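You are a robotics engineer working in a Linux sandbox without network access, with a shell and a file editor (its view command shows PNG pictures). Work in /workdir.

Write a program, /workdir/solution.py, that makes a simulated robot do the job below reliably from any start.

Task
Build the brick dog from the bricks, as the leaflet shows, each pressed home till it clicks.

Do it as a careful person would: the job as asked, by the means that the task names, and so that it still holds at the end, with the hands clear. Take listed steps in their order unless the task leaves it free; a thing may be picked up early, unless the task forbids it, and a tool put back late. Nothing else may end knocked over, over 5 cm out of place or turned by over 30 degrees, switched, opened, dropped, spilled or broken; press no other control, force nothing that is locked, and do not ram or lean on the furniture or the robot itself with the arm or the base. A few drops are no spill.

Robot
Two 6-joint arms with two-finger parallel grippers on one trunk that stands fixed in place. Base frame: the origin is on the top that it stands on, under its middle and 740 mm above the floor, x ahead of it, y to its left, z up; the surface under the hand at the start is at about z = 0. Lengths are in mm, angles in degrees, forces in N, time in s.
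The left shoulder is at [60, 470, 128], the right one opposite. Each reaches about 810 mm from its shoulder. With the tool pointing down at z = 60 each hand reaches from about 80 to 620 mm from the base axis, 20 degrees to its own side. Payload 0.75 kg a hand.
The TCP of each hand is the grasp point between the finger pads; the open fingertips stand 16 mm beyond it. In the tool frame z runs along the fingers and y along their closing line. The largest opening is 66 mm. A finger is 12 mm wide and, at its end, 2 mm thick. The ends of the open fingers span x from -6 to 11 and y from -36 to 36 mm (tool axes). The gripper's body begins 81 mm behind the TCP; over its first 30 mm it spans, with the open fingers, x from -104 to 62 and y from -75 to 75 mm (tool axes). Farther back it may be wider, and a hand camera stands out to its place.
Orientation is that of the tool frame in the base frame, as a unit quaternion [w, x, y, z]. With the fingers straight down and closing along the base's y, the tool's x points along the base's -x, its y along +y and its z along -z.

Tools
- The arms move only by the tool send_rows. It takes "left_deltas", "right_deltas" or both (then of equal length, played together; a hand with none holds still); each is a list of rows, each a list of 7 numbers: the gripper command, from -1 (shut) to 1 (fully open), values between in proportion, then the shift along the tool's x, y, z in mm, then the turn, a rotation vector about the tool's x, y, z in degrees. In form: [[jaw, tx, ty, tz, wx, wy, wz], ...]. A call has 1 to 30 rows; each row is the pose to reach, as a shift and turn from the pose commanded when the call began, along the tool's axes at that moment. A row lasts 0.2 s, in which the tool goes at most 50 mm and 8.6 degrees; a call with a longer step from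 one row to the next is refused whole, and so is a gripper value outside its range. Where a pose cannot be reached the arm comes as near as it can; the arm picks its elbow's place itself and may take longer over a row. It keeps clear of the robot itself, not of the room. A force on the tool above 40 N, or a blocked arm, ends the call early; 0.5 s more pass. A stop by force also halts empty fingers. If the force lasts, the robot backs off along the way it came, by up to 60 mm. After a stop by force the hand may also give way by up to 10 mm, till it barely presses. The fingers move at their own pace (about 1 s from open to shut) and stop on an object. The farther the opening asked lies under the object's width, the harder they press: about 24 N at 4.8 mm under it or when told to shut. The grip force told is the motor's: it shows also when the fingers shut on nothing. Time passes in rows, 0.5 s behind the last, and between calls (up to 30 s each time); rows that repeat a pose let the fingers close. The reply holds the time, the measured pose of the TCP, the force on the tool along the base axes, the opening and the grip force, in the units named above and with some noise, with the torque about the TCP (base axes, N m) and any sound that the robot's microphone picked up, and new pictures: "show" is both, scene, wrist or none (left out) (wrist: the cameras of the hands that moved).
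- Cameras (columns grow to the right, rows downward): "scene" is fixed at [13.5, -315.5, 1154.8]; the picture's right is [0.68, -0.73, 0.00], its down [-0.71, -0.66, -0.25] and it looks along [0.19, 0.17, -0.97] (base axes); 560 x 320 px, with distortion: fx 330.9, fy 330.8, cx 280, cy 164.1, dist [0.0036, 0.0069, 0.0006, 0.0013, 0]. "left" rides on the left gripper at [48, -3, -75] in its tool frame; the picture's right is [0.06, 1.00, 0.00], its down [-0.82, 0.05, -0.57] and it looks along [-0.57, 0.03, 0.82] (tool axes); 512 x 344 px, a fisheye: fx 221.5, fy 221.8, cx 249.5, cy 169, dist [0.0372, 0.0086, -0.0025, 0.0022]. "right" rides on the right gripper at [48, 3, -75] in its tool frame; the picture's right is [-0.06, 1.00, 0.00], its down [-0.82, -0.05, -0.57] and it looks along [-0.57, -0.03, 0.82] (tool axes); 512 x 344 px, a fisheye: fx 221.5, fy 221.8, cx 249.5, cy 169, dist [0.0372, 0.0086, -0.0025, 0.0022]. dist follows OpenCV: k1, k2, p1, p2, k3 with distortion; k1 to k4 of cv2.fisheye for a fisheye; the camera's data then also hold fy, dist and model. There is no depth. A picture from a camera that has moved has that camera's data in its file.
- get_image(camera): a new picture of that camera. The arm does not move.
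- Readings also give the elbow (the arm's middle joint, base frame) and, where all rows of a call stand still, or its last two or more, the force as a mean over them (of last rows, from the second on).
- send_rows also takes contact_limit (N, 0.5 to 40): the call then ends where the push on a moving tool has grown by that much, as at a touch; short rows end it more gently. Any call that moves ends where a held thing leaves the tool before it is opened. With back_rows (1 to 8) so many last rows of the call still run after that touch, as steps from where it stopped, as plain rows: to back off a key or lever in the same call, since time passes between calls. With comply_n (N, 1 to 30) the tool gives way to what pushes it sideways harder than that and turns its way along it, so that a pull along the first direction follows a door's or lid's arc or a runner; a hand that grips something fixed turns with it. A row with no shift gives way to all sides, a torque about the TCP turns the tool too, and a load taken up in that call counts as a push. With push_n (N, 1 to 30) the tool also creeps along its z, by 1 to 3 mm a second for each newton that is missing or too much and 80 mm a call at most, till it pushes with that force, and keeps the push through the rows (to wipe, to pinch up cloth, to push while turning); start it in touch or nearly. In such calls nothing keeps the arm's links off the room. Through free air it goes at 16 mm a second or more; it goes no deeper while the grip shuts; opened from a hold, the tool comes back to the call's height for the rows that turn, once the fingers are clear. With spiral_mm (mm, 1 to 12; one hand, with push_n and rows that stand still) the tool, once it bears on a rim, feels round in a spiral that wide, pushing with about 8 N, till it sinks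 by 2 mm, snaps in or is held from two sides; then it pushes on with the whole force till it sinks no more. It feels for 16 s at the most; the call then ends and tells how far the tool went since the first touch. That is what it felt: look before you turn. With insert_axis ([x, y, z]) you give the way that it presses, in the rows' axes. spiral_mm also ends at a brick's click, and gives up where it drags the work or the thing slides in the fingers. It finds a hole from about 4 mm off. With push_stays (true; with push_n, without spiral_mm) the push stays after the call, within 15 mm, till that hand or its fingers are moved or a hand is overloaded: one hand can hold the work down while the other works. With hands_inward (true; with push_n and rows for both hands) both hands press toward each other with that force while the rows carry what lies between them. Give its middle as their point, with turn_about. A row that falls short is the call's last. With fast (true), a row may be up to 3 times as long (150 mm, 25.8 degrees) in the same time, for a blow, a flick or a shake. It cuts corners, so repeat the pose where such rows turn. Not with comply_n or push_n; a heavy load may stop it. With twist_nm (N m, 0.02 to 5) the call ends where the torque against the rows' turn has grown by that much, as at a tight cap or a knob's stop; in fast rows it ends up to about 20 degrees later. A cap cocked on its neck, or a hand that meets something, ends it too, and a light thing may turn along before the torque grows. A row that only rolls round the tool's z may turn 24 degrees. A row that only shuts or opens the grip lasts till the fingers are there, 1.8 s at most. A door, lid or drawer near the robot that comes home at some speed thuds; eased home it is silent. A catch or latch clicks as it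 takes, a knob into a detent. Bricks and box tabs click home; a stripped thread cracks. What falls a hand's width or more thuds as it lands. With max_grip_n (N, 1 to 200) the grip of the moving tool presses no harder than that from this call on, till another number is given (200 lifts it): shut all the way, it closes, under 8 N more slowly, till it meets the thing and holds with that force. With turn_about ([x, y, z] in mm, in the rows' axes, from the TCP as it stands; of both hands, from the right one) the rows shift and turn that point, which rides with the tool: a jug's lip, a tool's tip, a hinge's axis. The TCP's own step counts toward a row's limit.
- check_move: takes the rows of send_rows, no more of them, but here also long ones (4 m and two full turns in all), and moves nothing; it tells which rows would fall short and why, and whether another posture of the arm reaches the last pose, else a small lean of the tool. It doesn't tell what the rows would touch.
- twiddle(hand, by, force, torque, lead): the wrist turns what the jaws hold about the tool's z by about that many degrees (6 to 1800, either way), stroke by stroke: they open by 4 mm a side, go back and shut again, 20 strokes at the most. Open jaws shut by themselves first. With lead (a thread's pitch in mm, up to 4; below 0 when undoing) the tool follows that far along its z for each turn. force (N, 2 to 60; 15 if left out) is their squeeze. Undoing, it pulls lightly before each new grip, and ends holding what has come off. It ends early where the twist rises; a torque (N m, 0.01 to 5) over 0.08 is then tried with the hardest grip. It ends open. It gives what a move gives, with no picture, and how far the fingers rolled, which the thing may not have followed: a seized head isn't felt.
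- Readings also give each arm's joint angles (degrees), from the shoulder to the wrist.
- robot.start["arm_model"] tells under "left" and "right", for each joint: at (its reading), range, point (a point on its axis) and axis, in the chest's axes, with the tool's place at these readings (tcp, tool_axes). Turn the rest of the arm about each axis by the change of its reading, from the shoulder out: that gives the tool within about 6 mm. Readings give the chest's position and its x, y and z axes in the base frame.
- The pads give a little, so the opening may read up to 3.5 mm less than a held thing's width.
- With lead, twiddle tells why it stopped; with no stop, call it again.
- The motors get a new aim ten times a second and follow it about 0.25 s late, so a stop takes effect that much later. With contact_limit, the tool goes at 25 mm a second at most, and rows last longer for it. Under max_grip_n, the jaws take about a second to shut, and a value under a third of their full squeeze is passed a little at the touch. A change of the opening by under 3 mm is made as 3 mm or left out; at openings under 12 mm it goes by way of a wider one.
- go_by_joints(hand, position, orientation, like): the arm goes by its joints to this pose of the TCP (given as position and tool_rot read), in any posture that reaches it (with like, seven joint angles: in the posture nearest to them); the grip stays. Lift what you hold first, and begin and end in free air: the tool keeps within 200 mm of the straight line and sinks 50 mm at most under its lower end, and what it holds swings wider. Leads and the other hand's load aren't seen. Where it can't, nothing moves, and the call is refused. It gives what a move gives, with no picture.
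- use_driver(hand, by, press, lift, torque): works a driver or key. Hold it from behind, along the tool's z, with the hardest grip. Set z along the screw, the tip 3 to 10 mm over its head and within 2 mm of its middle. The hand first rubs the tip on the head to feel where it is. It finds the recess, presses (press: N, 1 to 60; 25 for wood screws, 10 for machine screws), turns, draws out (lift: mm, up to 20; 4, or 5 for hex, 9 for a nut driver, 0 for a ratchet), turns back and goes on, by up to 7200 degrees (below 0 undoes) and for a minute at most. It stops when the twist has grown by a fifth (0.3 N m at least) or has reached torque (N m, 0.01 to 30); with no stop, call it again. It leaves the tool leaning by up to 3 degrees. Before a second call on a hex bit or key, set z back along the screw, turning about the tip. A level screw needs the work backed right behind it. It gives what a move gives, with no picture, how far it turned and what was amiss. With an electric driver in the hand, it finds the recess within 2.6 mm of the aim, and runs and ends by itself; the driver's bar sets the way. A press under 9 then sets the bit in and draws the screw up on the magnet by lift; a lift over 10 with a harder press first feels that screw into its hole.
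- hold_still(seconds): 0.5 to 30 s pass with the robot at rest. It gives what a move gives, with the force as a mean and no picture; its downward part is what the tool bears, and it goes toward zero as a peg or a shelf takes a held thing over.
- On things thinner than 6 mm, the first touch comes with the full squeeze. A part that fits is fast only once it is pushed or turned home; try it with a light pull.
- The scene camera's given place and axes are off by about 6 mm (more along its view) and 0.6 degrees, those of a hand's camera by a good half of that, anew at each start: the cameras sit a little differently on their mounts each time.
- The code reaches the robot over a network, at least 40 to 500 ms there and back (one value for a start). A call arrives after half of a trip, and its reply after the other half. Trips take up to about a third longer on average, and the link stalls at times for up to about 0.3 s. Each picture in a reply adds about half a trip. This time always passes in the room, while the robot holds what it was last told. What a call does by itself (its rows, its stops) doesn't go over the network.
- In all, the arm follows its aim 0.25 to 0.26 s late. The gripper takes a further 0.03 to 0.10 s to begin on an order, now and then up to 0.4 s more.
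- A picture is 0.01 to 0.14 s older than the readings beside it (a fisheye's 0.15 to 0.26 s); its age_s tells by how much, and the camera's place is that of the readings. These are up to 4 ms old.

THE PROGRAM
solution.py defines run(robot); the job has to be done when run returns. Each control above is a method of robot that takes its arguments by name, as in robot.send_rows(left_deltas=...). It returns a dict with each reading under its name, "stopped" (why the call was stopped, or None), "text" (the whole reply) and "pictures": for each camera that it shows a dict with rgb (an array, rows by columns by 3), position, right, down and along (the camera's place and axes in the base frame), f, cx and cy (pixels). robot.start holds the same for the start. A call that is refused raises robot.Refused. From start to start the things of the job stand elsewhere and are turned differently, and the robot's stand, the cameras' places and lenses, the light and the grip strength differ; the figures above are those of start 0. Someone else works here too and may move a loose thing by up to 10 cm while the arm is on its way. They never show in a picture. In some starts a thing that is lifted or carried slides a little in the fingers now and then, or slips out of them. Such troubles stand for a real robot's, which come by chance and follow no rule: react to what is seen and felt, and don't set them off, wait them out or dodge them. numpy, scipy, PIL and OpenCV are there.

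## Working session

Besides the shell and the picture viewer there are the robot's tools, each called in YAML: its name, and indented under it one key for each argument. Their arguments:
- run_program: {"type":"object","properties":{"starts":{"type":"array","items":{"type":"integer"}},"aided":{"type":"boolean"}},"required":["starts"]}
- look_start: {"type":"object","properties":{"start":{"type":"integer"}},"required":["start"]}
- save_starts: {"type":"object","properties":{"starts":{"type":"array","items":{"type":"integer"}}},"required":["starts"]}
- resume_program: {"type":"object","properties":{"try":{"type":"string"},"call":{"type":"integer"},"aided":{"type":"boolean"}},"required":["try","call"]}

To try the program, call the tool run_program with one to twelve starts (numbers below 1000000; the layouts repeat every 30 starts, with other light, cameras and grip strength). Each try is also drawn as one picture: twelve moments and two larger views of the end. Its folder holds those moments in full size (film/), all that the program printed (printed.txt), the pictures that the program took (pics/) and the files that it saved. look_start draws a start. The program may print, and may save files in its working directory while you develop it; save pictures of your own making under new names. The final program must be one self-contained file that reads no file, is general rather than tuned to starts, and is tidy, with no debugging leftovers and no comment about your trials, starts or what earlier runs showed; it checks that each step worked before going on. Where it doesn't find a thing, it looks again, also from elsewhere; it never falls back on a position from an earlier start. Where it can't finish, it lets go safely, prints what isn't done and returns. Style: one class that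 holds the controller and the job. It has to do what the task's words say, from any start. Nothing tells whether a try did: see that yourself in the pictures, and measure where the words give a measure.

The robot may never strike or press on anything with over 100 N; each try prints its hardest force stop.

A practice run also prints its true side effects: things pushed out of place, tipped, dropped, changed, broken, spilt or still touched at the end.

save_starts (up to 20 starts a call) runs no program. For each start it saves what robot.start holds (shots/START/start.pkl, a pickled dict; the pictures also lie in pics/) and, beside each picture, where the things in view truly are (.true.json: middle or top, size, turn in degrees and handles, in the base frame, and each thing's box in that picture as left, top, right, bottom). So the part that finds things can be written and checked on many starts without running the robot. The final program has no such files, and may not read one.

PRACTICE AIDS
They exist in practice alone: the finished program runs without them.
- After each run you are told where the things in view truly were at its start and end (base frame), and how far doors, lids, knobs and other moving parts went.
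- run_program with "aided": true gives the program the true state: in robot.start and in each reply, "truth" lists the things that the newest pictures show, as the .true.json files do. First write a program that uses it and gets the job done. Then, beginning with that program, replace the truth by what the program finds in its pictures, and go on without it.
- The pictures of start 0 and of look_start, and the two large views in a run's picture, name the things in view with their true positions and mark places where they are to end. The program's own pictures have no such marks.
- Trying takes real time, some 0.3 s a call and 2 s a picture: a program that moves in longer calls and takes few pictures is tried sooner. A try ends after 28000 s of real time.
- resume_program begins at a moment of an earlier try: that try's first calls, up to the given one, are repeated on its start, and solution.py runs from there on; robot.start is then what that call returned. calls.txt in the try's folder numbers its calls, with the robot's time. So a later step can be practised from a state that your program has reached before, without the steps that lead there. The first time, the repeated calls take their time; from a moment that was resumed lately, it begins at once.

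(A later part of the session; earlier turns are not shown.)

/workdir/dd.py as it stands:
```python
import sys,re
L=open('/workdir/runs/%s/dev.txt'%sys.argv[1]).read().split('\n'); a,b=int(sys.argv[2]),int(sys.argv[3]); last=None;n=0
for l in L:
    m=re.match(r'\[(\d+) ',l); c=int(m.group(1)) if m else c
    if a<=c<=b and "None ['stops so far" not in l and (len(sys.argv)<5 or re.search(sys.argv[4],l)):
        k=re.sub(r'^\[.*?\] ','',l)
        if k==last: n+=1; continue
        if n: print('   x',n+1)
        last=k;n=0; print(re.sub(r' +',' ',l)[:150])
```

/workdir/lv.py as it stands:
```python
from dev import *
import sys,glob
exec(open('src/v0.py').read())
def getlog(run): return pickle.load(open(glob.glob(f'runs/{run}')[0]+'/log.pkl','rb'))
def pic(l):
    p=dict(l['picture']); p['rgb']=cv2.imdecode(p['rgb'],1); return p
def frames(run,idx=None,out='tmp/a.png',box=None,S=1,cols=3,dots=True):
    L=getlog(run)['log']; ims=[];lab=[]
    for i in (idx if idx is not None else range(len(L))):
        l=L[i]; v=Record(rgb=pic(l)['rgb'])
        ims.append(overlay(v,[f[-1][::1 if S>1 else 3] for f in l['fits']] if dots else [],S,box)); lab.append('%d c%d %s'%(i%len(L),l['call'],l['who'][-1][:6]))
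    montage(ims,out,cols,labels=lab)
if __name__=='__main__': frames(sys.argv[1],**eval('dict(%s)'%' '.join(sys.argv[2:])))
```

```bash
cd /workdir; cat src/j0.py | sed -n 260,480p; cat src/dev_tail.py
```

```text
        place = self.place_of(thing)
        others = [body for other in self.loose if other is not thing and (other.fresh or other.known > thing.known)
                  for body in self.solids_of(other)]
        if distances(others + self.fixtures()[1:], apply(place, UP[None] * 6)).min() < (0 if thing.known else 11):
            return True
        uv = project(view, apply(inverse(view.camera) @ place, box_surface([(-8, 8), (-8, 8), (6, 6)], 4)))
        in_view = sample(view.usable * (view.hidden == 0).astype(np.uint8), uv, cv2.INTER_NEAREST).all()
        if thing.noticed or not in_view or not is_below(view, place[:3, 3]):
            return False
        return sample(view.colour[CHANNEL['wood']], uv).mean() > 0.8

    def may_be_brick(self, view, centre):
        near = min(np.linalg.norm((centre - arm.chain.shoulder)[:2]) for arm in self.arms)
        return is_below(view, centre) and centre[0] > -70 and centre[1] > -790 and near < 760 and distances(self.fixtures(), centre[None]).min() > 3

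    def note_blob(self, arm, view, blob):
        centre, whole = blob.point, blob.cut < 0.05
        if not self.may_be_brick(view, centre) or (whole and blob.area < SMALLEST_AREA):
            return
        thing = min((t for t in self.loose if family(t.kind) == blob.colours and not (whole and t.fresh)),
                    key=lambda t: self.gap_to(t, centre), default=None)
        if thing is None or self.gap_to(thing, centre) > (28 if whole and thing.known and not thing.askew else 45):
            thing = self.new_thing(next(k for k in KINDS if KINDS[k][0] in blob.colours and KINDS[k][1] < 4), pose(centre))
            self.loose.append(thing)
        thing.noticed = True
        if not whole or thing.askew:
            return
        upright = np.sqrt(np.diag(self.prediction(arm, thing).S)[2:5]) + [1, 0.5, 0.5]
        guesses = identify(view, blob, self.covers(arm, inverse(view.camera)), (5, 5, *upright, 5))
        thing.detail = max(thing.detail, blob.detail)
        thing.misfits = {kind: min(misfit, thing.misfits.get(kind, np.inf)) for kind, misfit in blob.misfits.items()}
        for kind in {g.kind for g in guesses}:
            lag = guesses[0].score - max(g.score for g in guesses if g.kind == kind)
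            thing.votes[kind] = thing.votes.get(kind, 0) + blob.detail ** 4 * np.exp(-2 * lag)
        best = next((g for g in guesses if g.kind == max(thing.votes, key=thing.votes.get)), None)
        if best is None:
            return
        offset = self.state[thing.slots[2]] - heading(best.place)
        place = best.place @ flat(0, 0, 0, offset - wrap(offset, symmetry(best.kind)))
        if not thing.known or thing.kind != best.kind:
            thing.kind, thing.parts, thing.known = best.kind, [(shape(best.kind), UPRIGHT)], True
            self.set_place(thing, place)
        fit = self.measure(arm, view, thing, inverse(view.camera) @ place)
        thing.fresh = fit.count > 0 and self.update(arm, view, thing, fit)

    # Room to move

    def fixtures(self):
        """The table, the camera's pole, the arms' bases, the walls and the leaflet."""
        solids = [TABLE, solid(UPRIGHT, (POLE, POLE), 2000, POLE), solid(UPRIGHT, (48, 48), 50, 48)]
        for arm in self.arms:
            solids += [solid(flat(*arm.chain.shoulder[:2], 0, yaw), (100, 41), 15) for yaw in (0, 45, 90, 135)]
            solids += [solid(flat(*arm.chain.shoulder[:2], 0, 0), (r, r), top, r) for r, top in ((66, 70), (52, 170))]
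        return solids + self.walls + [leaflet_solid(*foot) for foot in self.feet]

    def solids_of(self, thing):
        return [body for s, part in thing.parts for body in part_solids(s, self.place_of(thing) @ part)]

    def obstacles(self, skip=None, later=()):
        """Everything that the hand has to stay clear of, with the given steps already built."""
        things = [thing for thing in self.loose if thing is not skip and thing.detail > 0] + [self.dog] * bool(self.dog)
        solids = [body for thing in things for body in self.solids_of(thing)]
        solids += [body for step in later for body in part_solids(shape(step.kind), self.place_of(self.dog) @ step.site)]
        return solids + self.fixtures()

    def elbow_room(self, arm, q):
        return distances([TABLE] + self.walls, elbow_of(arm.chain, q)[None]).min() - ELBOW

    def joints_for(self, arm, target, seed=None):
        """Joints that truly bring the hand to a pose, or None if it is too far or the pole or a wall is in the arm's way."""
        errors = self.state[arm.slots]
        target = inverse(from_twist(errors[14:])) @ target @ inverse(from_twist(errors[8:14]))
        span = apply(target, -WRIST * UP) - arm.chain.shoulder
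        links = arm.chain.shoulder[:2] + np.linspace(0, 1, 25)[:, None] * span[:2]
        if np.linalg.norm(span) > STRETCH or np.linalg.norm(links, axis=1).min() < POLE + 48:
            return None
        bent = solve_joints(arm.chain, target, seed)
        if bent is None:
            return None
        q = bent - errors[:6]
        q += bent - bend(arm.chain, q, errors)
        within = (q > arm.chain.limits[:, 0] + 2.5).all() and (q < arm.chain.limits[:, 1] - 2.5).all()
        return q if within and self.elbow_room(arm, q) > 0 else None

    def allowed(self, arm, target, heights=(0,)):
        """Near its own base, asks whether the arm may go to a pose and so far above it, with a little to spare."""
        inward = (arm.chain.shoulder - target[:3, 3]) * [1, 1, 0]
        for height in heights if np.linalg.norm(inward) < 215 else ():
            q = self.joints_for(arm, pose(3 * unit(inward)) @ over(arm.chain.shoulder, target, height))
            if q is None:
                return False
            row = to_twist(inverse(forward(arm.chain, arm.command)[0]) @ forward(arm.chain, q)[0])
            reply = self.listen(self.robot.check_move(**{arm.hand + '_deltas': [[arm.jaw, *row.tolist()]]}))
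            if 'no clear posture' in reply['text']:
                return False
        return True

    def reach(self, arm, target, seed=None, pivot=None):
        """Joints for the target, leaning about the pivot as far as the arm's length or its elbow makes it necessary."""
        pivot = target[:3, 3] if pivot is None else pivot
        outward = unit((pivot - arm.chain.shoulder) * [1, 1, 0])
        for lean in sorted(range(45, -25, -3), key=abs):
            q = self.joints_for(arm, turned_about(target, pivot, turn(*np.cross(outward, UP) * lean)), seed)
            if q is not None:
                return q
        raise Setback('a pose is out of reach')

    # Moving

    def play(self, arm, path, show=False):
        """Sends joint poses as rows. Returns False if the call was cut short."""
        for first in range(0, len(path), MOST_ROWS):
            part = path[first:first + MOST_ROWS]
            back = inverse(forward(arm.chain, arm.command)[0])
            rows = [[arm.jaw, *to_twist(back @ forward(arm.chain, q)[0]).tolist()] for q in part]
            pictures = 'wrist' if show and first + MOST_ROWS >= len(path) else 'none'
            reply = self.robot.send_rows(**{arm.hand + '_deltas': rows}, show=pictures)
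            self.read(reply)
            arm.command, arm.parked = part[-1].copy(), False
            if reply['stopped'] or 'out of reach' in reply['text']:
                arm.command, arm.exact = arm.q.copy(), False
                if arm.held and 'left the tool' in reply['text']:
                    self.lose(arm)
                    raise Setback('the brick has slipped out of the fingers')
                return False
        return True

    def synchronise(self, arm):
        """After a stop the commanded pose is known only roughly; a move by joints sets it anew."""
        q = arm.q + resting_lead(arm.chain, arm.q)
        T = forward(arm.chain, q)[0]
        x, y, z, w = Rotation.from_matrix(T[:3, :3]).as_quat().tolist()
        self.read(self.robot.go_by_joints(hand=arm.hand, position=T[:3, 3].tolist(), orientation=[w, x, y, z],
                                          like=np.insert(q, 2, 0).tolist()))
        arm.command, arm.exact = q, True

    def has_strayed(self, arm, q):
        """Near its force limit the robot may take the measured pose for its command, and doesn't always say so."""
        gap = pose_gap(forward(arm.chain, q)[0], arm.reading)
        strayed = np.linalg.norm(gap[:3]) > 20 or np.linalg.norm(gap[3:]) > 3.5
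        if strayed:
            arm.command, arm.exact = arm.q + resting_lead(arm.chain, arm.q), False
        return strayed

    def follow(self, arm, waypoints, pace=35.0, show=False):
        path = [arm.command]
        for last, q in zip([arm.q] + waypoints, waypoints):
            path += joint_path(arm.chain, path[-1], q + resting_lead(arm.chain, q, np.sign(last[1] - q[1])), pace)
        arm.lead = resting_lead(arm.chain, waypoints[-1], -1)
        if not self.play(arm, path[1:] + path[-1:], show):
            raise Setback('a move was stopped')
        if arm.exact and self.has_strayed(arm, waypoints[-1]):
            raise Setback('the arm is not where it was sent')

    def load_points(self, arm):
        points = hand_points(max(arm.width, (arm.jaw + 1) * OPENING / 2))
        return np.vstack([points, apply(arm.grip, brick_points(arm.held.kind))]) if arm.held else points

    def via(self, arm, q, height, nearest=0, farthest=999, ahead=-999):
        """The pose of q, raised to a height, drawn ahead of the pole and to a distance from the shoulder, if that can be."""
        T = self.tool(arm, q)
        point = np.maximum(T[:3, 3], (ahead, -999, height))
        out = (point - arm.chain.shoulder) * [1, 1, 0]
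        point += unit(out) * (np.clip(np.linalg.norm(out), nearest, farthest) - np.linalg.norm(out))
        try:
            return self.reach(arm, pose(point, T[:3, :3]), q)
        except Setback:
            return q

    def route(self, arm, goal):
        """The lowest way to the goal with room to spare, so that whatever slips falls only a little."""
        def room(q):
            return np.r_[rooms(solids, self.tool(arm, q), points), self.elbow_room(arm, q) + 10]

        def shortfalls(waypoints, wanted):
            path = [q for a, b in zip(waypoints, waypoints[1:]) for q in joint_path(arm.chain, a, b, 25)] + waypoints[-1:]
            least = np.min([room(q) for q in path], 0)
            return (wanted - least).max(), (np.minimum(wanted, 3) - least).max()
        solids, points, best = self.obstacles(), self.load_points(arm), None
        at_ends = [np.minimum(room(q) - 2, 20) for q in (arm.q, goal)]
        on_high = np.minimum(np.min([room(self.via(arm, q, 200)) for q in (arm.q, goal)], 0) - 2, 20)
        for height in (65, 90, 120, 150, 180, 210, 240):
            up, back = ([q] + [self.via(arm, q, h) for h in (height / 2 + 10, height)] for q in (arm.q, goal))
            ends = shortfalls(up, at_ends[0]), shortfalls(back, at_ends[1])
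            for bounds in ((200,), (230, 420), (230, 520, 170), (280, 320)):
                across = [up[-1]] + [self.via(arm, q, height, *bounds) for q in (arm.q, goal)] + [back[-1]]
                short, danger = np.max([*ends, shortfalls(across, on_high)], 0)
                if best is None or short + 3 * max(danger, 0) < best.cost - 1:
                    best = Record(cost=short + 3 * max(danger, 0), danger=danger, waypoints=up[1:] + across[1:3] + back[::-1])
                if best.cost <= 1:
                    return best.waypoints
        if best.danger > 5:
            raise Setback('there is no free way')
        return best.waypoints

    def travel(self, arm, goal, show=True):
        for other in self.arms:
            if other is not arm:
                self.park(other)
        self.go(arm, goal, show)

    def go(self, arm, goal, show=False):
        self.follow(arm, self.route(arm, goal), 28.0 if arm.held else 40.0, show and arm.exact)
        if not arm.exact:
            self.synchronise(arm)
            self.follow(arm, [goal], show=show)

    def park(self, arm):
        if not arm.parked:
            self.go(arm, self.reach(arm, down(280, 450 * arm.side, 230, 0)))
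            arm.parked = True


import pickle, time, traceback, base64, zlib
np.set_printoptions(suppress=True, precision=2, linewidth=160)
def brief(r):
    return [l[:230] for l in r['text'].split('\n') if not l.startswith(('left_','right_','chest','t:','truth','right joints','left joints','stops so far'))]
OUT=open('dev.txt','w'); RESUME=None
class Counting:
    def __init__(self,robot): self.r=robot; self.n=0; self.asks=0; self.start=robot.start; self.Refused=robot.Refused
    def __getattr__(self,name):
        def f(**k):
            self.n+=1; self.asks+=name=='check_move'
            return getattr(self.r,name)(**k)
        return f
class Dev(BrickDog):
    def __init__(self, robot):
        self.log=[]; self.t=0; self.forces=[]; self.snaps={}; robot=Counting(robot); self.robot=robot
        if RESUME:
            robot.n,d=pickle.loads(zlib.decompress(base64.b64decode(RESUME))); self.__dict__.update(d); self.pictures={}; self.reply={}
        else: super().__init__(robot)
    @property
    def calls(self): return self.robot.n
    def say(self,*a): print('[%d %.0f]'%(self.calls,self.t),*a,file=OUT,flush=True)
    def read(self, reply):
        super().read(reply); self.t=reply['t']; self.reply=reply
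        b=brief(reply)
        if self.calls>0 and (b and (b!=['heard: click'] or not any(f.name=='press' for f in traceback.extract_stack()[-7:])) or reply['stopped']): self.say('  reply',b,*([(a.hand,self.tool(a)[:3,3],self.tool(a)[:3,2],self.tool(a)[:3,0]) for a in self.arms if not a.parked] if reply['stopped'] else ()))
    def listen(self,reply):
        if 'left_position' not in reply and 'heard' in reply.get('text',''): self.say('  SIDE reply',reply['text'][-200:])
        return super().listen(reply)
    def advance(self,step):
        self.snaps[self.calls]=zlib.compress(pickle.dumps((self.calls,{k:v for k,v in self.__dict__.items() if k not in('robot','log','snaps','pictures','reply')})))
        super().advance(step)
    def build(self):
        if not RESUME: return super().build()
        first=min(self.joints,len(self.dog.parts)-1)
        for step in self.steps[first:]:
            if step.number>first: self.joints,self.pops=step.number,0
            self.persist(lambda: self.advance(step), lambda: self.is_done(step), 'the ' + step.kind)
    def is_done(self,step):
        r=super().is_done(step)
        if r: self.say('DONE',step.number,step.kind,'pushes',step.pushes,'pops',self.pops,'asks',self.robot.asks)
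        return r
    def look(self, arm):
        if arm.hand not in self.pictures:
            self.pictures[arm.hand]=self.listen(self.robot.get_image(camera=arm.hand))['pictures'][arm.hand]
        p=dict(self.pictures[arm.hand]); v=super().look(arm)
        p['rgb']=cv2.imencode('.png',p['rgb'])[1]
        self.log.append(dict(picture=p,camera=v.camera.copy(),hand=arm.hand,q=arm.q.copy(),tool=self.tool(arm),mount=arm.mount,width=arm.width,t=self.t,call=self.calls,fits=[],
                             held=arm.held and arm.held.kind,grip=getattr(arm,'grip',None),who=[f.name for f in traceback.extract_stack()[-5:-1]],foot=self.foot(),
                             fallen=self.fallen and self.fallen.kind,dog=self.dog and (self.place_of(self.dog),len(self.dog.parts)),truth=self.reply.get('truth')))
        return v
    def measure(self, arm, view, thing, T, slack=None):
        f=super().measure(arm, view, thing, T, slack)
        self.log[-1]['fits'].append((thing.kind,f.match,f.count,f.T,f.uv.astype(np.float32))); return f
    def update(self, arm, view, thing, fit):
        before=self.state[thing.slots].copy(); ok=super().update(arm, view, thing, fit)
        self.log[-1]['camera']=view.camera.copy()
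        if not ok: self.say('  rejected',thing.kind,round(fit.match,2),fit.count,to_twist(inverse(self.place_of(thing))@view.camera@fit.T))
        elif thing is self.dog and np.abs(before-self.state[thing.slots]).max()>5: self.say('  dog moved',before,self.state[thing.slots])
        return ok
    def has_strayed(self,arm,q):
        g=pose_gap(forward(arm.chain,q)[0],arm.reading); r=super().has_strayed(arm,q)
        if np.linalg.norm(g[:3])>12 or np.linalg.norm(g[3:])>2: self.say('  STRAY',r,g,traceback.extract_stack()[-3].name)
        return r
    def report(self,trouble): self.say('SETBACK',trouble)
    def check_grip(self,arm,view):
        g=arm.grip; f=super().check_grip(arm,view); d=to_twist(arm.grip@inverse(g)); d[:3]=arm.grip[:3,3]-g[:3,3]
        self.log[-1]['fits'].append(('held',f.match,f.count,f.T,f.uv.astype(np.float32)))
        if np.abs(d).max()>1.2 or f.match<.45: self.say('  grip %.2f %d'%(f.match,f.count),d)
        return f
    def take_stock(self,arm,site,looseness=1.0):
        l=super().take_stock(arm,site,looseness)
        if not self.dog_seen: self.say('  UNSEEN dog',[(f[0],round(f[1],2),f[2]) for f in self.log[-1]['fits']])
        if l.above<9: self.say('  lying aside %.2f above %.2f'%(l.aside,l.above),to_twist(l.gap),'F',arm.push,'n',getattr(self,'tries',0),'m %.2f %.2f'%(self.log[-1]['fits'][0][1],self.log[-1]['fits'][-1][1]))
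        return l
    def press(self,arm,*a):
        self.forces=[]; z=self.tool(arm)[2,3]; c=self.joints; r=super().press(arm,*a)
        self.say('  press',' '.join('%.0f/%.1f%s'%(f,z-h,s) for f,h,s in self.forces)); return r
    def play(self,arm,path,show=False):
        r=super().play(arm,path,show); self.forces=self.forces[-40:]+[(arm.push,float(self.tool(arm)[2,3]),''.join(re.findall('heard:(.*)',self.reply['text'])))]; return r
    def touch_down(self,arm,target,beside):
        c=self.calls; super().touch_down(arm,target,beside); self.tries=self.calls-c-1
    def plan_pick(self,things,step=None):
        p=super().plan_pick(things,step); T=self.pose_of(p.thing)@p.way.tool
        self.say('plan',p.thing.kind,self.state[p.thing.slots],p.arm.hand,'cost %.1f/%.1f'%(p.cost,p.way.cost),p.way.key,'ASKEW %s'%self.pose_of(p.thing)[2] if p.thing.askew else ''); return p
    def put_down(self,arm,step):
        r=best_release(arm.held.kind,arm.grip,arm.held.width); self.say('put down',arm.held.kind,'' if r.lie is UPRIGHT else ('FLIP',r.lie[2],round(r.cost,1)))
        super().put_down(arm,step); self.say('  at',self.tool(arm)[:3,3])
    def look_at(self,centre,heights,twist=0,arms=None): self.say('look at',centre[:2],round(heights[0])); return super().look_at(centre,heights,twist,arms)
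    def survey(self):
        super().survey(); self.say('SURVEYED known',sum(t.known for t in self.loose),'unknown',sum(not t.known for t in self.loose),'foot',np.round(self.foot() or 0))
    def standing(self,arm,step):
        l=super().standing(arm,step); self.say('TOP PRESS',step.number,'standing',l and to_twist(l.gap)); return l
    def spot_fallen(self,view,near,radius):
        G=super().spot_fallen(view,near,radius); g=max(G,key=lambda g:g.score,default=None)
        if g: self.log[-1]['fits'].append(('FALLEN',g.fit.match,g.fit.count,g.fit.T,g.fit.uv.astype(np.float32)))
        self.say('  fallen?',len(G),*((middle_of(g),g.place[2],round(g.fit.match,2),round(g.score,1)) if g else ())); return G
    def confirm(self,guess):
        g=super().confirm(guess); self.say('CONFIRM',middle_of(guess),*((middle_of(g),g.place[2],g.leans) if g else ('NO',))); return g
    def is_gone(self,view,thing):
        g=super().is_gone(view,thing)
        if g and thing.known: self.say('  gone',thing.kind,self.state[thing.slots],thing.noticed)
        return g
    def settle(self,arm,target,tolerance,tries=4):
        c=self.calls; r=super().settle(arm,target,tolerance,tries)
        if not r: self.say('  settle',r,self.calls-c,pose_gap(target,self.tool(arm)),self.reply[arm.hand+'_wrist_force'],self.reply[arm.hand+'_torque'],arm.lead)
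        return r
    def inventory(self):
        return [(t.kind,t.known,self.state[t.slots].round(1).tolist(),round(t.detail,2),{k:round(v,2) for k,v in t.votes.items()}) for t in self.loose]
    def save(self):
        pickle.dump(dict(log=self.log,loose=self.inventory(),dog=self.dog and self.state[self.dog.slots]),open('log.pkl','wb'))
        pickle.dump(self.snaps,open('snaps.pkl','wb'))

def run(robot):
    J=Dev(robot); t0=time.process_time()
    try: J.work()
    except Exception: J.say(traceback.format_exc())
    finally: J.save()
    print('parts',J.dog and len(J.dog.parts)-1,'joints',J.joints,'sounds',J.sounds,'t',J.t,'cpu %.0f'%(time.process_time()-t0))
```

```bash
cd /workdir; cat src/g0.py src/p0.py
```

```text
# The hand's shape, obstacles and grasps

TIP = np.array([3.0, 0.0, 16.0])
BODY_BOXES = (((-35, 35), (-78, 78), (-110, -68)), ((35, 64), (-14, 14), (-100, -62)),
              ((-118, -30), (-28, 28), (-160, -85)), ((-40, 40), (-40, 40), (-245, -110)))
LEAFLET_LEAN, POLE, RAIL_HEIGHT, RAIL_DEPTH = 21.0, 27.0, 182.0, 68.0

def jaw_for(width):
    return float(np.clip(2 * width / OPENING - 1, -1, 1))

def down(x, y, z, yaw):
    return pose((x, y, z), turn(z=yaw) @ DOWN)

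def raised(T, lift):
    return pose((0, 0, lift)) @ T

def over(shoulder, tool, height):
    """A pose so far above another; near the arm's base also farther out, as far as the fingers can slide that way."""
    out, along = (tool[:3, 3] - shoulder) * [1, 1, 0], unit(np.cross(tool[:3, 1], UP))
    return pose(height * (UP + 0.7 * (np.linalg.norm(out) < 175) * np.sign(along @ out) * along)) @ tool

def turned_about(T, pivot, rotation):
    return pose(pivot, rotation) @ pose(-np.asarray(pivot)) @ T

def box_surface(spans, spacing):
    axes = [np.linspace(low, high, int((high - low) / spacing) + 2) for low, high in spans]
    points = np.stack(np.meshgrid(*axes), -1).reshape(-1, 3)
    return points[np.isclose(points[..., None], np.array(spans)).any((1, 2))]

@lru_cache(None)
def brick_points(kind):
    s = shape(kind)
    return s.corners if s.form == 'round' else box_surface([*np.c_[-s.half, s.half], (0, s.height)], 11)

@lru_cache(None)
def hand_parts():
    corners = np.array(FINGER_HULLS[0])
    tip, root = corners[[0, 1, 3, 2]], corners[[5, 4, 7, 6]]
    rims = [tip + (root - tip) * s for s in np.linspace(0, 1.1, 13) ** 1.5]
    finger = np.vstack([rim + (np.roll(rim, 1, 0) - rim) * s for rim in rims for s in (0, 1 / 3, 2 / 3)])
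    return finger, np.vstack([box_surface(spans, 22) for spans in BODY_BOXES])

def hand_points(width):
    finger, body = hand_parts()
    finger = finger + [0, width / 2, 0]
    return np.vstack([finger, finger * [1, -1, 1], body])

def solid(place, half, top, rounding=0.0):
    """An upright box with rounded sides that reaches down without end."""
    return Record(back=inverse(place), half=np.array(half, float), top=top, rounding=rounding)

TABLE = solid(UPRIGHT, (3000, 3000), -1)

def part_solids(s, place):
    if place[2, 2] < 0.99:
        points = apply(place, hull_points(s.kind))
        centre, size, yaw = cv2.minAreaRect(points[:, :2].astype(np.float32))
        return [solid(flat(*centre, 0, yaw), np.array(size) / 2, points[:, 2].max())]
    rounding = s.half[0] if s.form == 'round' else 0.0
    studs = solid(place @ pose(s.studs.mean(0)), np.ptp(s.studs[:, :2], axis=0) / 2 + STUD_RADIUS, STUD_HEIGHT, STUD_RADIUS)
    return [solid(place, s.half, s.height, rounding), studs]

def leaflet_solid(x, y_from, y_to):
    foot = pose((x - 3, (y_from + y_to) / 2, 0), turn(y=LEAFLET_LEAN))
    return solid(foot @ pose((100, 0, 0)), (100, (y_to - y_from) / 2 + 5), 300)

def wall_solids(x, y):
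    """The walls beyond the table's corner, each with its rail that juts out over the table."""
    faces = [pose((x, y, RAIL_HEIGHT), turn(z=yaw) @ turn(y=-90)) for yaw in (0, -90)]
    return [body for face in faces for body in (solid(face, (3000, 3000), 25), solid(face, (35, 3000), RAIL_DEPTH))]

def distances(solids, points):
    """Signed distance from each solid to each point."""
    back = np.array([s.back for s in solids])
    rounding, top = np.array([[s.rounding, s.top] for s in solids]).T[..., None]
    local = points @ back[:, :3, :3].transpose(0, 2, 1) + back[:, None, :3, 3]
    x, y = np.moveaxis(np.abs(local[..., :2]) - np.array([s.half for s in solids])[:, None], -1, 0) + rounding
    side = np.hypot(np.maximum(x, 0), np.maximum(y, 0)) + np.minimum(np.maximum(x, y), 0) - rounding
    above = local[..., 2] - top
    return np.hypot(np.maximum(side, 0), np.maximum(above, 0)) + np.minimum(np.maximum(side, above), 0)

def rooms(solids, tool, points):
    """Room between each solid and points that ride on the tool; those far from the fingertips need more."""
    return (distances(solids, apply(tool, points)) - 0.05 * np.clip(TIP[2] - points[:, 2], 0, 120)).min(1)

def clearance(solids, tool, points):
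    return float(rooms(solids, tool, points).min())

@lru_cache(None)
def grasps(kind):
    """Ways to hold an upright brick, the most upright first. Only from the level ones can it be set on studs."""
    s, ways = shape(kind), []
    skews = (0,) if s.form == 'round' else (0, 24, -24)
    for yaw, skew in product(range(0, 360, 15 if s.form == 'round' else 90), skews):
        across = 1 if yaw % 180 == 0 or s.form == 'round' else 0
        width = 2 * s.half[across]
        span = width + (7 + 0.1 * width) * bool(skew)
        if span > 50 or (s.form == 'slope' and across == 0):
            continue
        for pitch, roll in product(range(-48, 49, 8), (0, 5, -5, 10, -10)):
            dip = 5.6 * abs(np.sin(np.radians(pitch))) + width / 2 * abs(np.sin(np.radians(roll)))
            height = 7.5 + 0.5 * dip if s.height == BRICK else 2.0 + 0.7 * dip
            if height > s.height - (2.2 if roll else 1.4):
                continue
            nearer = np.clip((abs(pitch) - 24) / 3, 0, s.half[1 - across] - 7.9) * np.sign(pitch) * (s.form == 'box')
            centre = pose((-5.5 if s.form == 'slope' else 0, 0, height + 3)) @ down(0, 0, 0, yaw) @ pose((-nearer, 0, 0))
            tool, held = (centre @ pose(rotation=turn(z=-k * skew) @ turn(y=pitch) @ turn(x=k * roll)) @ pose(3 * UP - TIP)
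                          for k in (1, 0))
            cost = (pitch / 12) ** 2 + abs(roll) * 0.8 + (width > 40) + 0.5 * (yaw % 90 != 0) + (width < 20) + 7 * bool(skew)
            ways.append(Record(tool=tool, held=held, width=width, span=span, cost=cost, level=roll == skew == 0 and abs(pitch) < 36,
                               key=(yaw, skew, pitch, roll)))
    return sorted(ways, key=lambda way: way.cost)

def is_level(grip):
    """Whether a brick sits in the fingers so that it can be set on studs."""
    return grip[2, 2] < -0.79 and abs(grip[1, 2]) < 0.07

def landing_cost(kind, up, drop=0.0):
    """How far from upright a brick ends that is let go over the table with this direction of its own pointing up.
    One that lands on its side with energy to spare may roll on to its studs."""
    s = shape(kind)
    normals, points = s.planes[:, :3], hull_points(kind) - mass_centre(kind)
    heights = (points @ normals.T).max(0)
    downs = -unit(up + 0.25 * np.vstack([np.eye(3), -np.eye(3)]))
    faces = (downs @ normals.T / heights).argmax(1)
    cost, height = 10 * (1 + normals[faces, 2]), heights[faces]
    spare, barrier = drop - (points @ up).min() - height, np.hypot(height, s.height - mass_centre(kind)[2]) - height
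    return float(np.mean(cost + (cost > 1) * (20 - cost) * np.clip((spare + 0.1) / barrier / 3, 0, 0.8)))

def best_release(kind, grip, width, most=81):
    """The pose over the table in which to let go of a held brick so that it ends as near upright as the hand allows."""
    hand, options = apply(inverse(grip), hand_points(width + 10)), []
    margins = 0.05 * np.clip(TIP[2] - hand_points(width + 10)[:, 2], 0, 120) - 0.5
    if (hand[:, 2] - margins).min() > -1:
        return Record(lie=UPRIGHT, cost=0.0)
    for pitch, roll in [(p, 0) for p in range(-most, most + 1, 3)] + [(0, r) for r in range(-60, 61, 6) if r]:
        lie = resting(kind, DOWN @ turn(y=pitch, x=roll) @ grip[:3, :3])
        drop = max(0, (margins - apply(lie, hand)[:, 2]).max())
        cost = landing_cost(kind, lie[2, :3], drop) + (drop / 12) ** 2 + (pitch / 70) ** 2 + (roll / 40) ** 2
        options.append(Record(lie=raised(lie, drop), cost=cost))
    return min(options, key=lambda option: option.cost)

@lru_cache(64)
def righting_grasps(kind, up):
    """Ways to hold a brick that has fallen over; first those from which the hand can turn it farthest back."""
    s, points, up, ways = shape(kind), hull_points(kind), unit(np.array(up)), []
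    axes = {'box': np.eye(3), 'slope': np.eye(3)[1:], 'round': np.vstack([np.c_[COMPASS[:12], np.zeros(12)], UP])}[s.form]
    middle = np.array([-6.5 if s.form == 'slope' else 0, 0, s.height / 2])
    for (index, axis), sign, pitch, aside in product(enumerate(axes), (1, -1), range(-48, 49, 8), (0, 1)[:1 + (s.form == 'box')]):
        along = points @ axis
        if np.ptp(along) > 50 or abs(axis @ up) > (0.14 if s.form == 'round' and not axis[2] else 0.5):
            continue
        across, ahead = sign * axis, -unit(up - (up @ axis) * axis)
        forth = np.cross(across, ahead)
        rotation = np.c_[forth, across, ahead] @ turn(y=pitch)
        centre = middle + axis * ((along.min() + along.max()) / 2 - middle @ axis)
        centre = centre - forth * aside * np.sign(pitch) * np.clip(np.ptp(points @ forth) / 2 - 9, 0, 20)
        lowest = (points @ up).min() + 2 + 4 * abs(np.sin(np.radians(pitch)))
        centre = centre + up * max(0, lowest - (centre + 3 * rotation[:, 2]) @ up)
        tool = pose(centre, rotation) @ pose(3 * UP - TIP)
        cost = best_release(kind, inverse(tool), np.ptp(along)).cost + (pitch / 40) ** 2 + 0.3 * aside
        ways.append(Record(tool=tool, held=tool, width=np.ptp(along), span=np.ptp(along) + 2, cost=2 * cost, level=False,
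                           key=(index, sign, pitch, aside)))
    return sorted(ways, key=lambda way: way.cost)

# The leaflet

LEAFLET = (  # piece; its middle in studs from the plate's middle, toward the nose and to the side; its level in plates; its turn
    ('white 2x4', -4, 0, 1, 90), ('white 2x4', 2, 0, 1, 90), ('red round', 5, 0, 1, 0),
    ('orange 2x2', -4, 0, 4, 0), ('orange 2x2', 2, 0, 4, 0),
    ('white 2x8', -1, 0, 7, 0),
    ('orange 2x3', 1.5, 0, 10, 0), ('black 2x3', -1.5, 0, 10, 0), ('orange 2x2', -4, 0, 10, 0),
    ('blue plate', 1.5, 0, 13, 0), ('orange slope', -4, 0, 13, 0),
    ('white 2x4', 2, 0, 14, 0), ('white 1x2', -4.5, 0, 16, 0),
    ('orange 2x4', 1, 0, 17, 90), ('black round', 3, 0, 17, 0),
    ('orange 2x2', 1, 0, 20, 0),
    ('black slope', 1, -2, 20, -90), ('black slope', 1, 2, 20, 90),
)

def leaflet_steps():
    """The steps, each with the direction that leads away from a piece already beside it."""
    steps = []
    for number, (kind, x, y, level, yaw) in enumerate(LEAFLET):
        step = Record(number=number, kind=kind, site=flat(x * PITCH, y * PITCH, level * PLATE, yaw), away=np.zeros(2),
                      on_neck=x == 1 and y == 0, overhangs=y != 0, relays=0, pushes=0)
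        for other in steps:
            offset = step.site[:3, 3] - other.site[:3, 3]
            span = sum(np.abs(s.site[:2, :2]) @ shape(s.kind).half for s in (step, other))
            if offset[2] == 0 and (np.abs(offset[:2]) < span + 1).all():
                step.away = unit(offset[:2])
        steps.append(step)
    return steps

def lying_of(kind, site, gap):
    """How a piece lies that is off its site by gap: at worst aside, and on average shifted and above."""
    studs = shape(kind).studs * [1, 1, 0]
    moved = apply(gap, studs) - studs
    return Record(aside=np.linalg.norm(moved[:, :2], axis=1).max(), shift=site[:2, :2] @ moved[:, :2].mean(0),
                  above=moved[:, 2].mean(), gap=gap)

def is_engaged(lying, doubt=0.0):
    """The deeper a piece has sunk, the surer it is that its studs are in."""
    return lying.aside < doubt + np.interp(lying.above, (2.3, 3.3, 4.0, 4.6, 5.2), (2.5, 1.0, 0.5, 0.4, 0))

def pushing_poses(step):
    """Poses with the fingertips on two rows of studs, and their opening. An ear alone would lever the head off,
    so there the second finger bears on the far side of the head."""
    x, y, z = shape(step.kind).studs.mean(0) + UP * STUD_HEIGHT
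    x, turned, opening = (x - PITCH, 90, 2 * PITCH - 2) if step.overhangs else (x, 0, PITCH - 2)
    return [step.site @ down(x, y, z, turned + yaw) @ pose(rotation=turn(y=pitch)) @ pose(-TIP)
            for pitch in (0, 8, -8, 16, -16, 24, -24) for yaw in (0, 180)], opening
```

```bash
cd /workdir; export OMP_NUM_THREADS=1 OPENBLAS_NUM_THREADS=1; python dd.py 039_start49 450 700 | grep -v "look at\|fallen?" | cut -c1-200 | head -90; cat fr.py
```

```text
[458 922] lying aside 0.58 above 6.02 [ 0.36 -0.33 6.02 -0.05 -0.29 -0.22] F 2.1 n 6 m 0.70 0.62
[463 927] press 4/2.3 9/2.8 14/3.5 15/5.9 click -1/5.9
[465 930] DONE 13 orange 2x4 pushes 0 pops 0 asks 49
[465 930] plan black round [ 470.99 -269.18 -42.75] right cost 0.4/0.0 (180, 0, 0, 0) 
[483 981] grip 0.44 157 [ 0.1 0.19 -0.21 -0.47 0.18 -0.06]
[483 981] lying aside 0.54 above 4.92 [-0.45 0.23 4.92 -0.25 -0.11 0.23] F 0.2 n 5 m 0.44 0.61
[489 987] press 1/1.3 6/2.8 11/3.3 15/4.2 19/6.4 click -1/6.4
[491 990] DONE 14 black round pushes 0 pops 0 asks 49
[499 990] plan orange 2x2 [ 221.46 -428.57 -37.76] right cost 0.6/0.4 (90, 0, 8, 0) 
[512 1026] lying aside 0.73 above 3.88 [-0.71 -0.11 3.88 0.19 -0.24 -0.11] F 0.9 n 1 m 0.72 0.58
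[517 1031] press 4/0.8 11/1.0 12/2.3 18/4.2 click -1/4.2
[519 1034] DONE 15 orange 2x2 pushes 0 pops 0 asks 57
[519 1034] plan black slope [131.57 30.65 57.32] right cost 0.0/0.0 (0, 0, 0, 0) 
[535 1079] lying aside 2.05 above 2.95 [ 1.29 -1.55 2.93 -0.03 0.18 0.17] F 3.8 n 4 m 0.73 0.57
[548 1090] reply ['heard: pop']
[549 1091] press 5/-0.0 6/0.0 6/0.0 13/0.1 13/0.1 15/0.1 15/0.1 15/0.2 18/0.5 22/0.5 25/0.6 28/0.6 29/0.6 pop 3/0.6
[552 1099] TOP PRESS 15 standing [-0.14 -0.25 -0.15 1.03 0.32 0.09]
[562 1123] press 9/0.4 click 1/0.4
[564 1126] TOP PRESS 16 standing None
[564 1126] SETBACK the black slope has come off again
[570 1158] CONFIRM [ 188.89 -105.79 18.16] NO
[583 1235] CONFIRM [ 118.15 -185.91 17.79] NO
[598 1296] CONFIRM [ 168.48 -158.44 19.83] NO
[609 1343] CONFIRM [423.32 424.04 9.38] NO
[619 1381] CONFIRM [427.6 313.09 9.29] NO
[632 1433] CONFIRM [677.42 26.87 24.81] NO
[640 1462] CONFIRM [407.63 461.54 11.02] NO
[658 1532] CONFIRM [342.51 324.51 9.14] NO

from lv import *
run=sys.argv[1]; calls=eval(sys.argv[2]); kw=eval('dict(%s)'%' '.join(sys.argv[3:]))
L=getlog(run)['log']; idx=[i for i,l in enumerate(L) if l['call'] in calls]
for i in idx: print(L[i]['call'],L[i]['who'][-2:],[(f[0],round(f[1],2),f[2]) for f in L[i]['fits']][:8])
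frames(run,idx,**kw)
```

```bash
cd /workdir; export OMP_NUM_THREADS=1 OPENBLAS_NUM_THREADS=1; python fr.py 039_start49 "range(525,566)" "S=1,cols=3,dots=True" | cut -c1-200
```

```text
526 ['advance', 'pick'] [('held', 0.69, 188)]
527 ['take_stock', 'take_stock'] [('held', 0.78, 188), ('base', 0.55, 2235)]
528 ['take_stock', 'take_stock'] [('held', 0.78, 187), ('base', 0.57, 2489)]
530 ['take_stock', 'take_stock'] [('held', 0.73, 188), ('base', 0.58, 2049)]
535 ['take_stock', 'take_stock'] [('held', 0.73, 152), ('base', 0.57, 2170)]
552 ['standing', 'standing'] [('base', 0.54, 2004)]
564 ['standing', 'standing'] [('base', 0.56, 2180)]
565 ['look_at', 'scan'] [('base', 0.56, 1679), ('FALLEN', 0.5, 128)]
```

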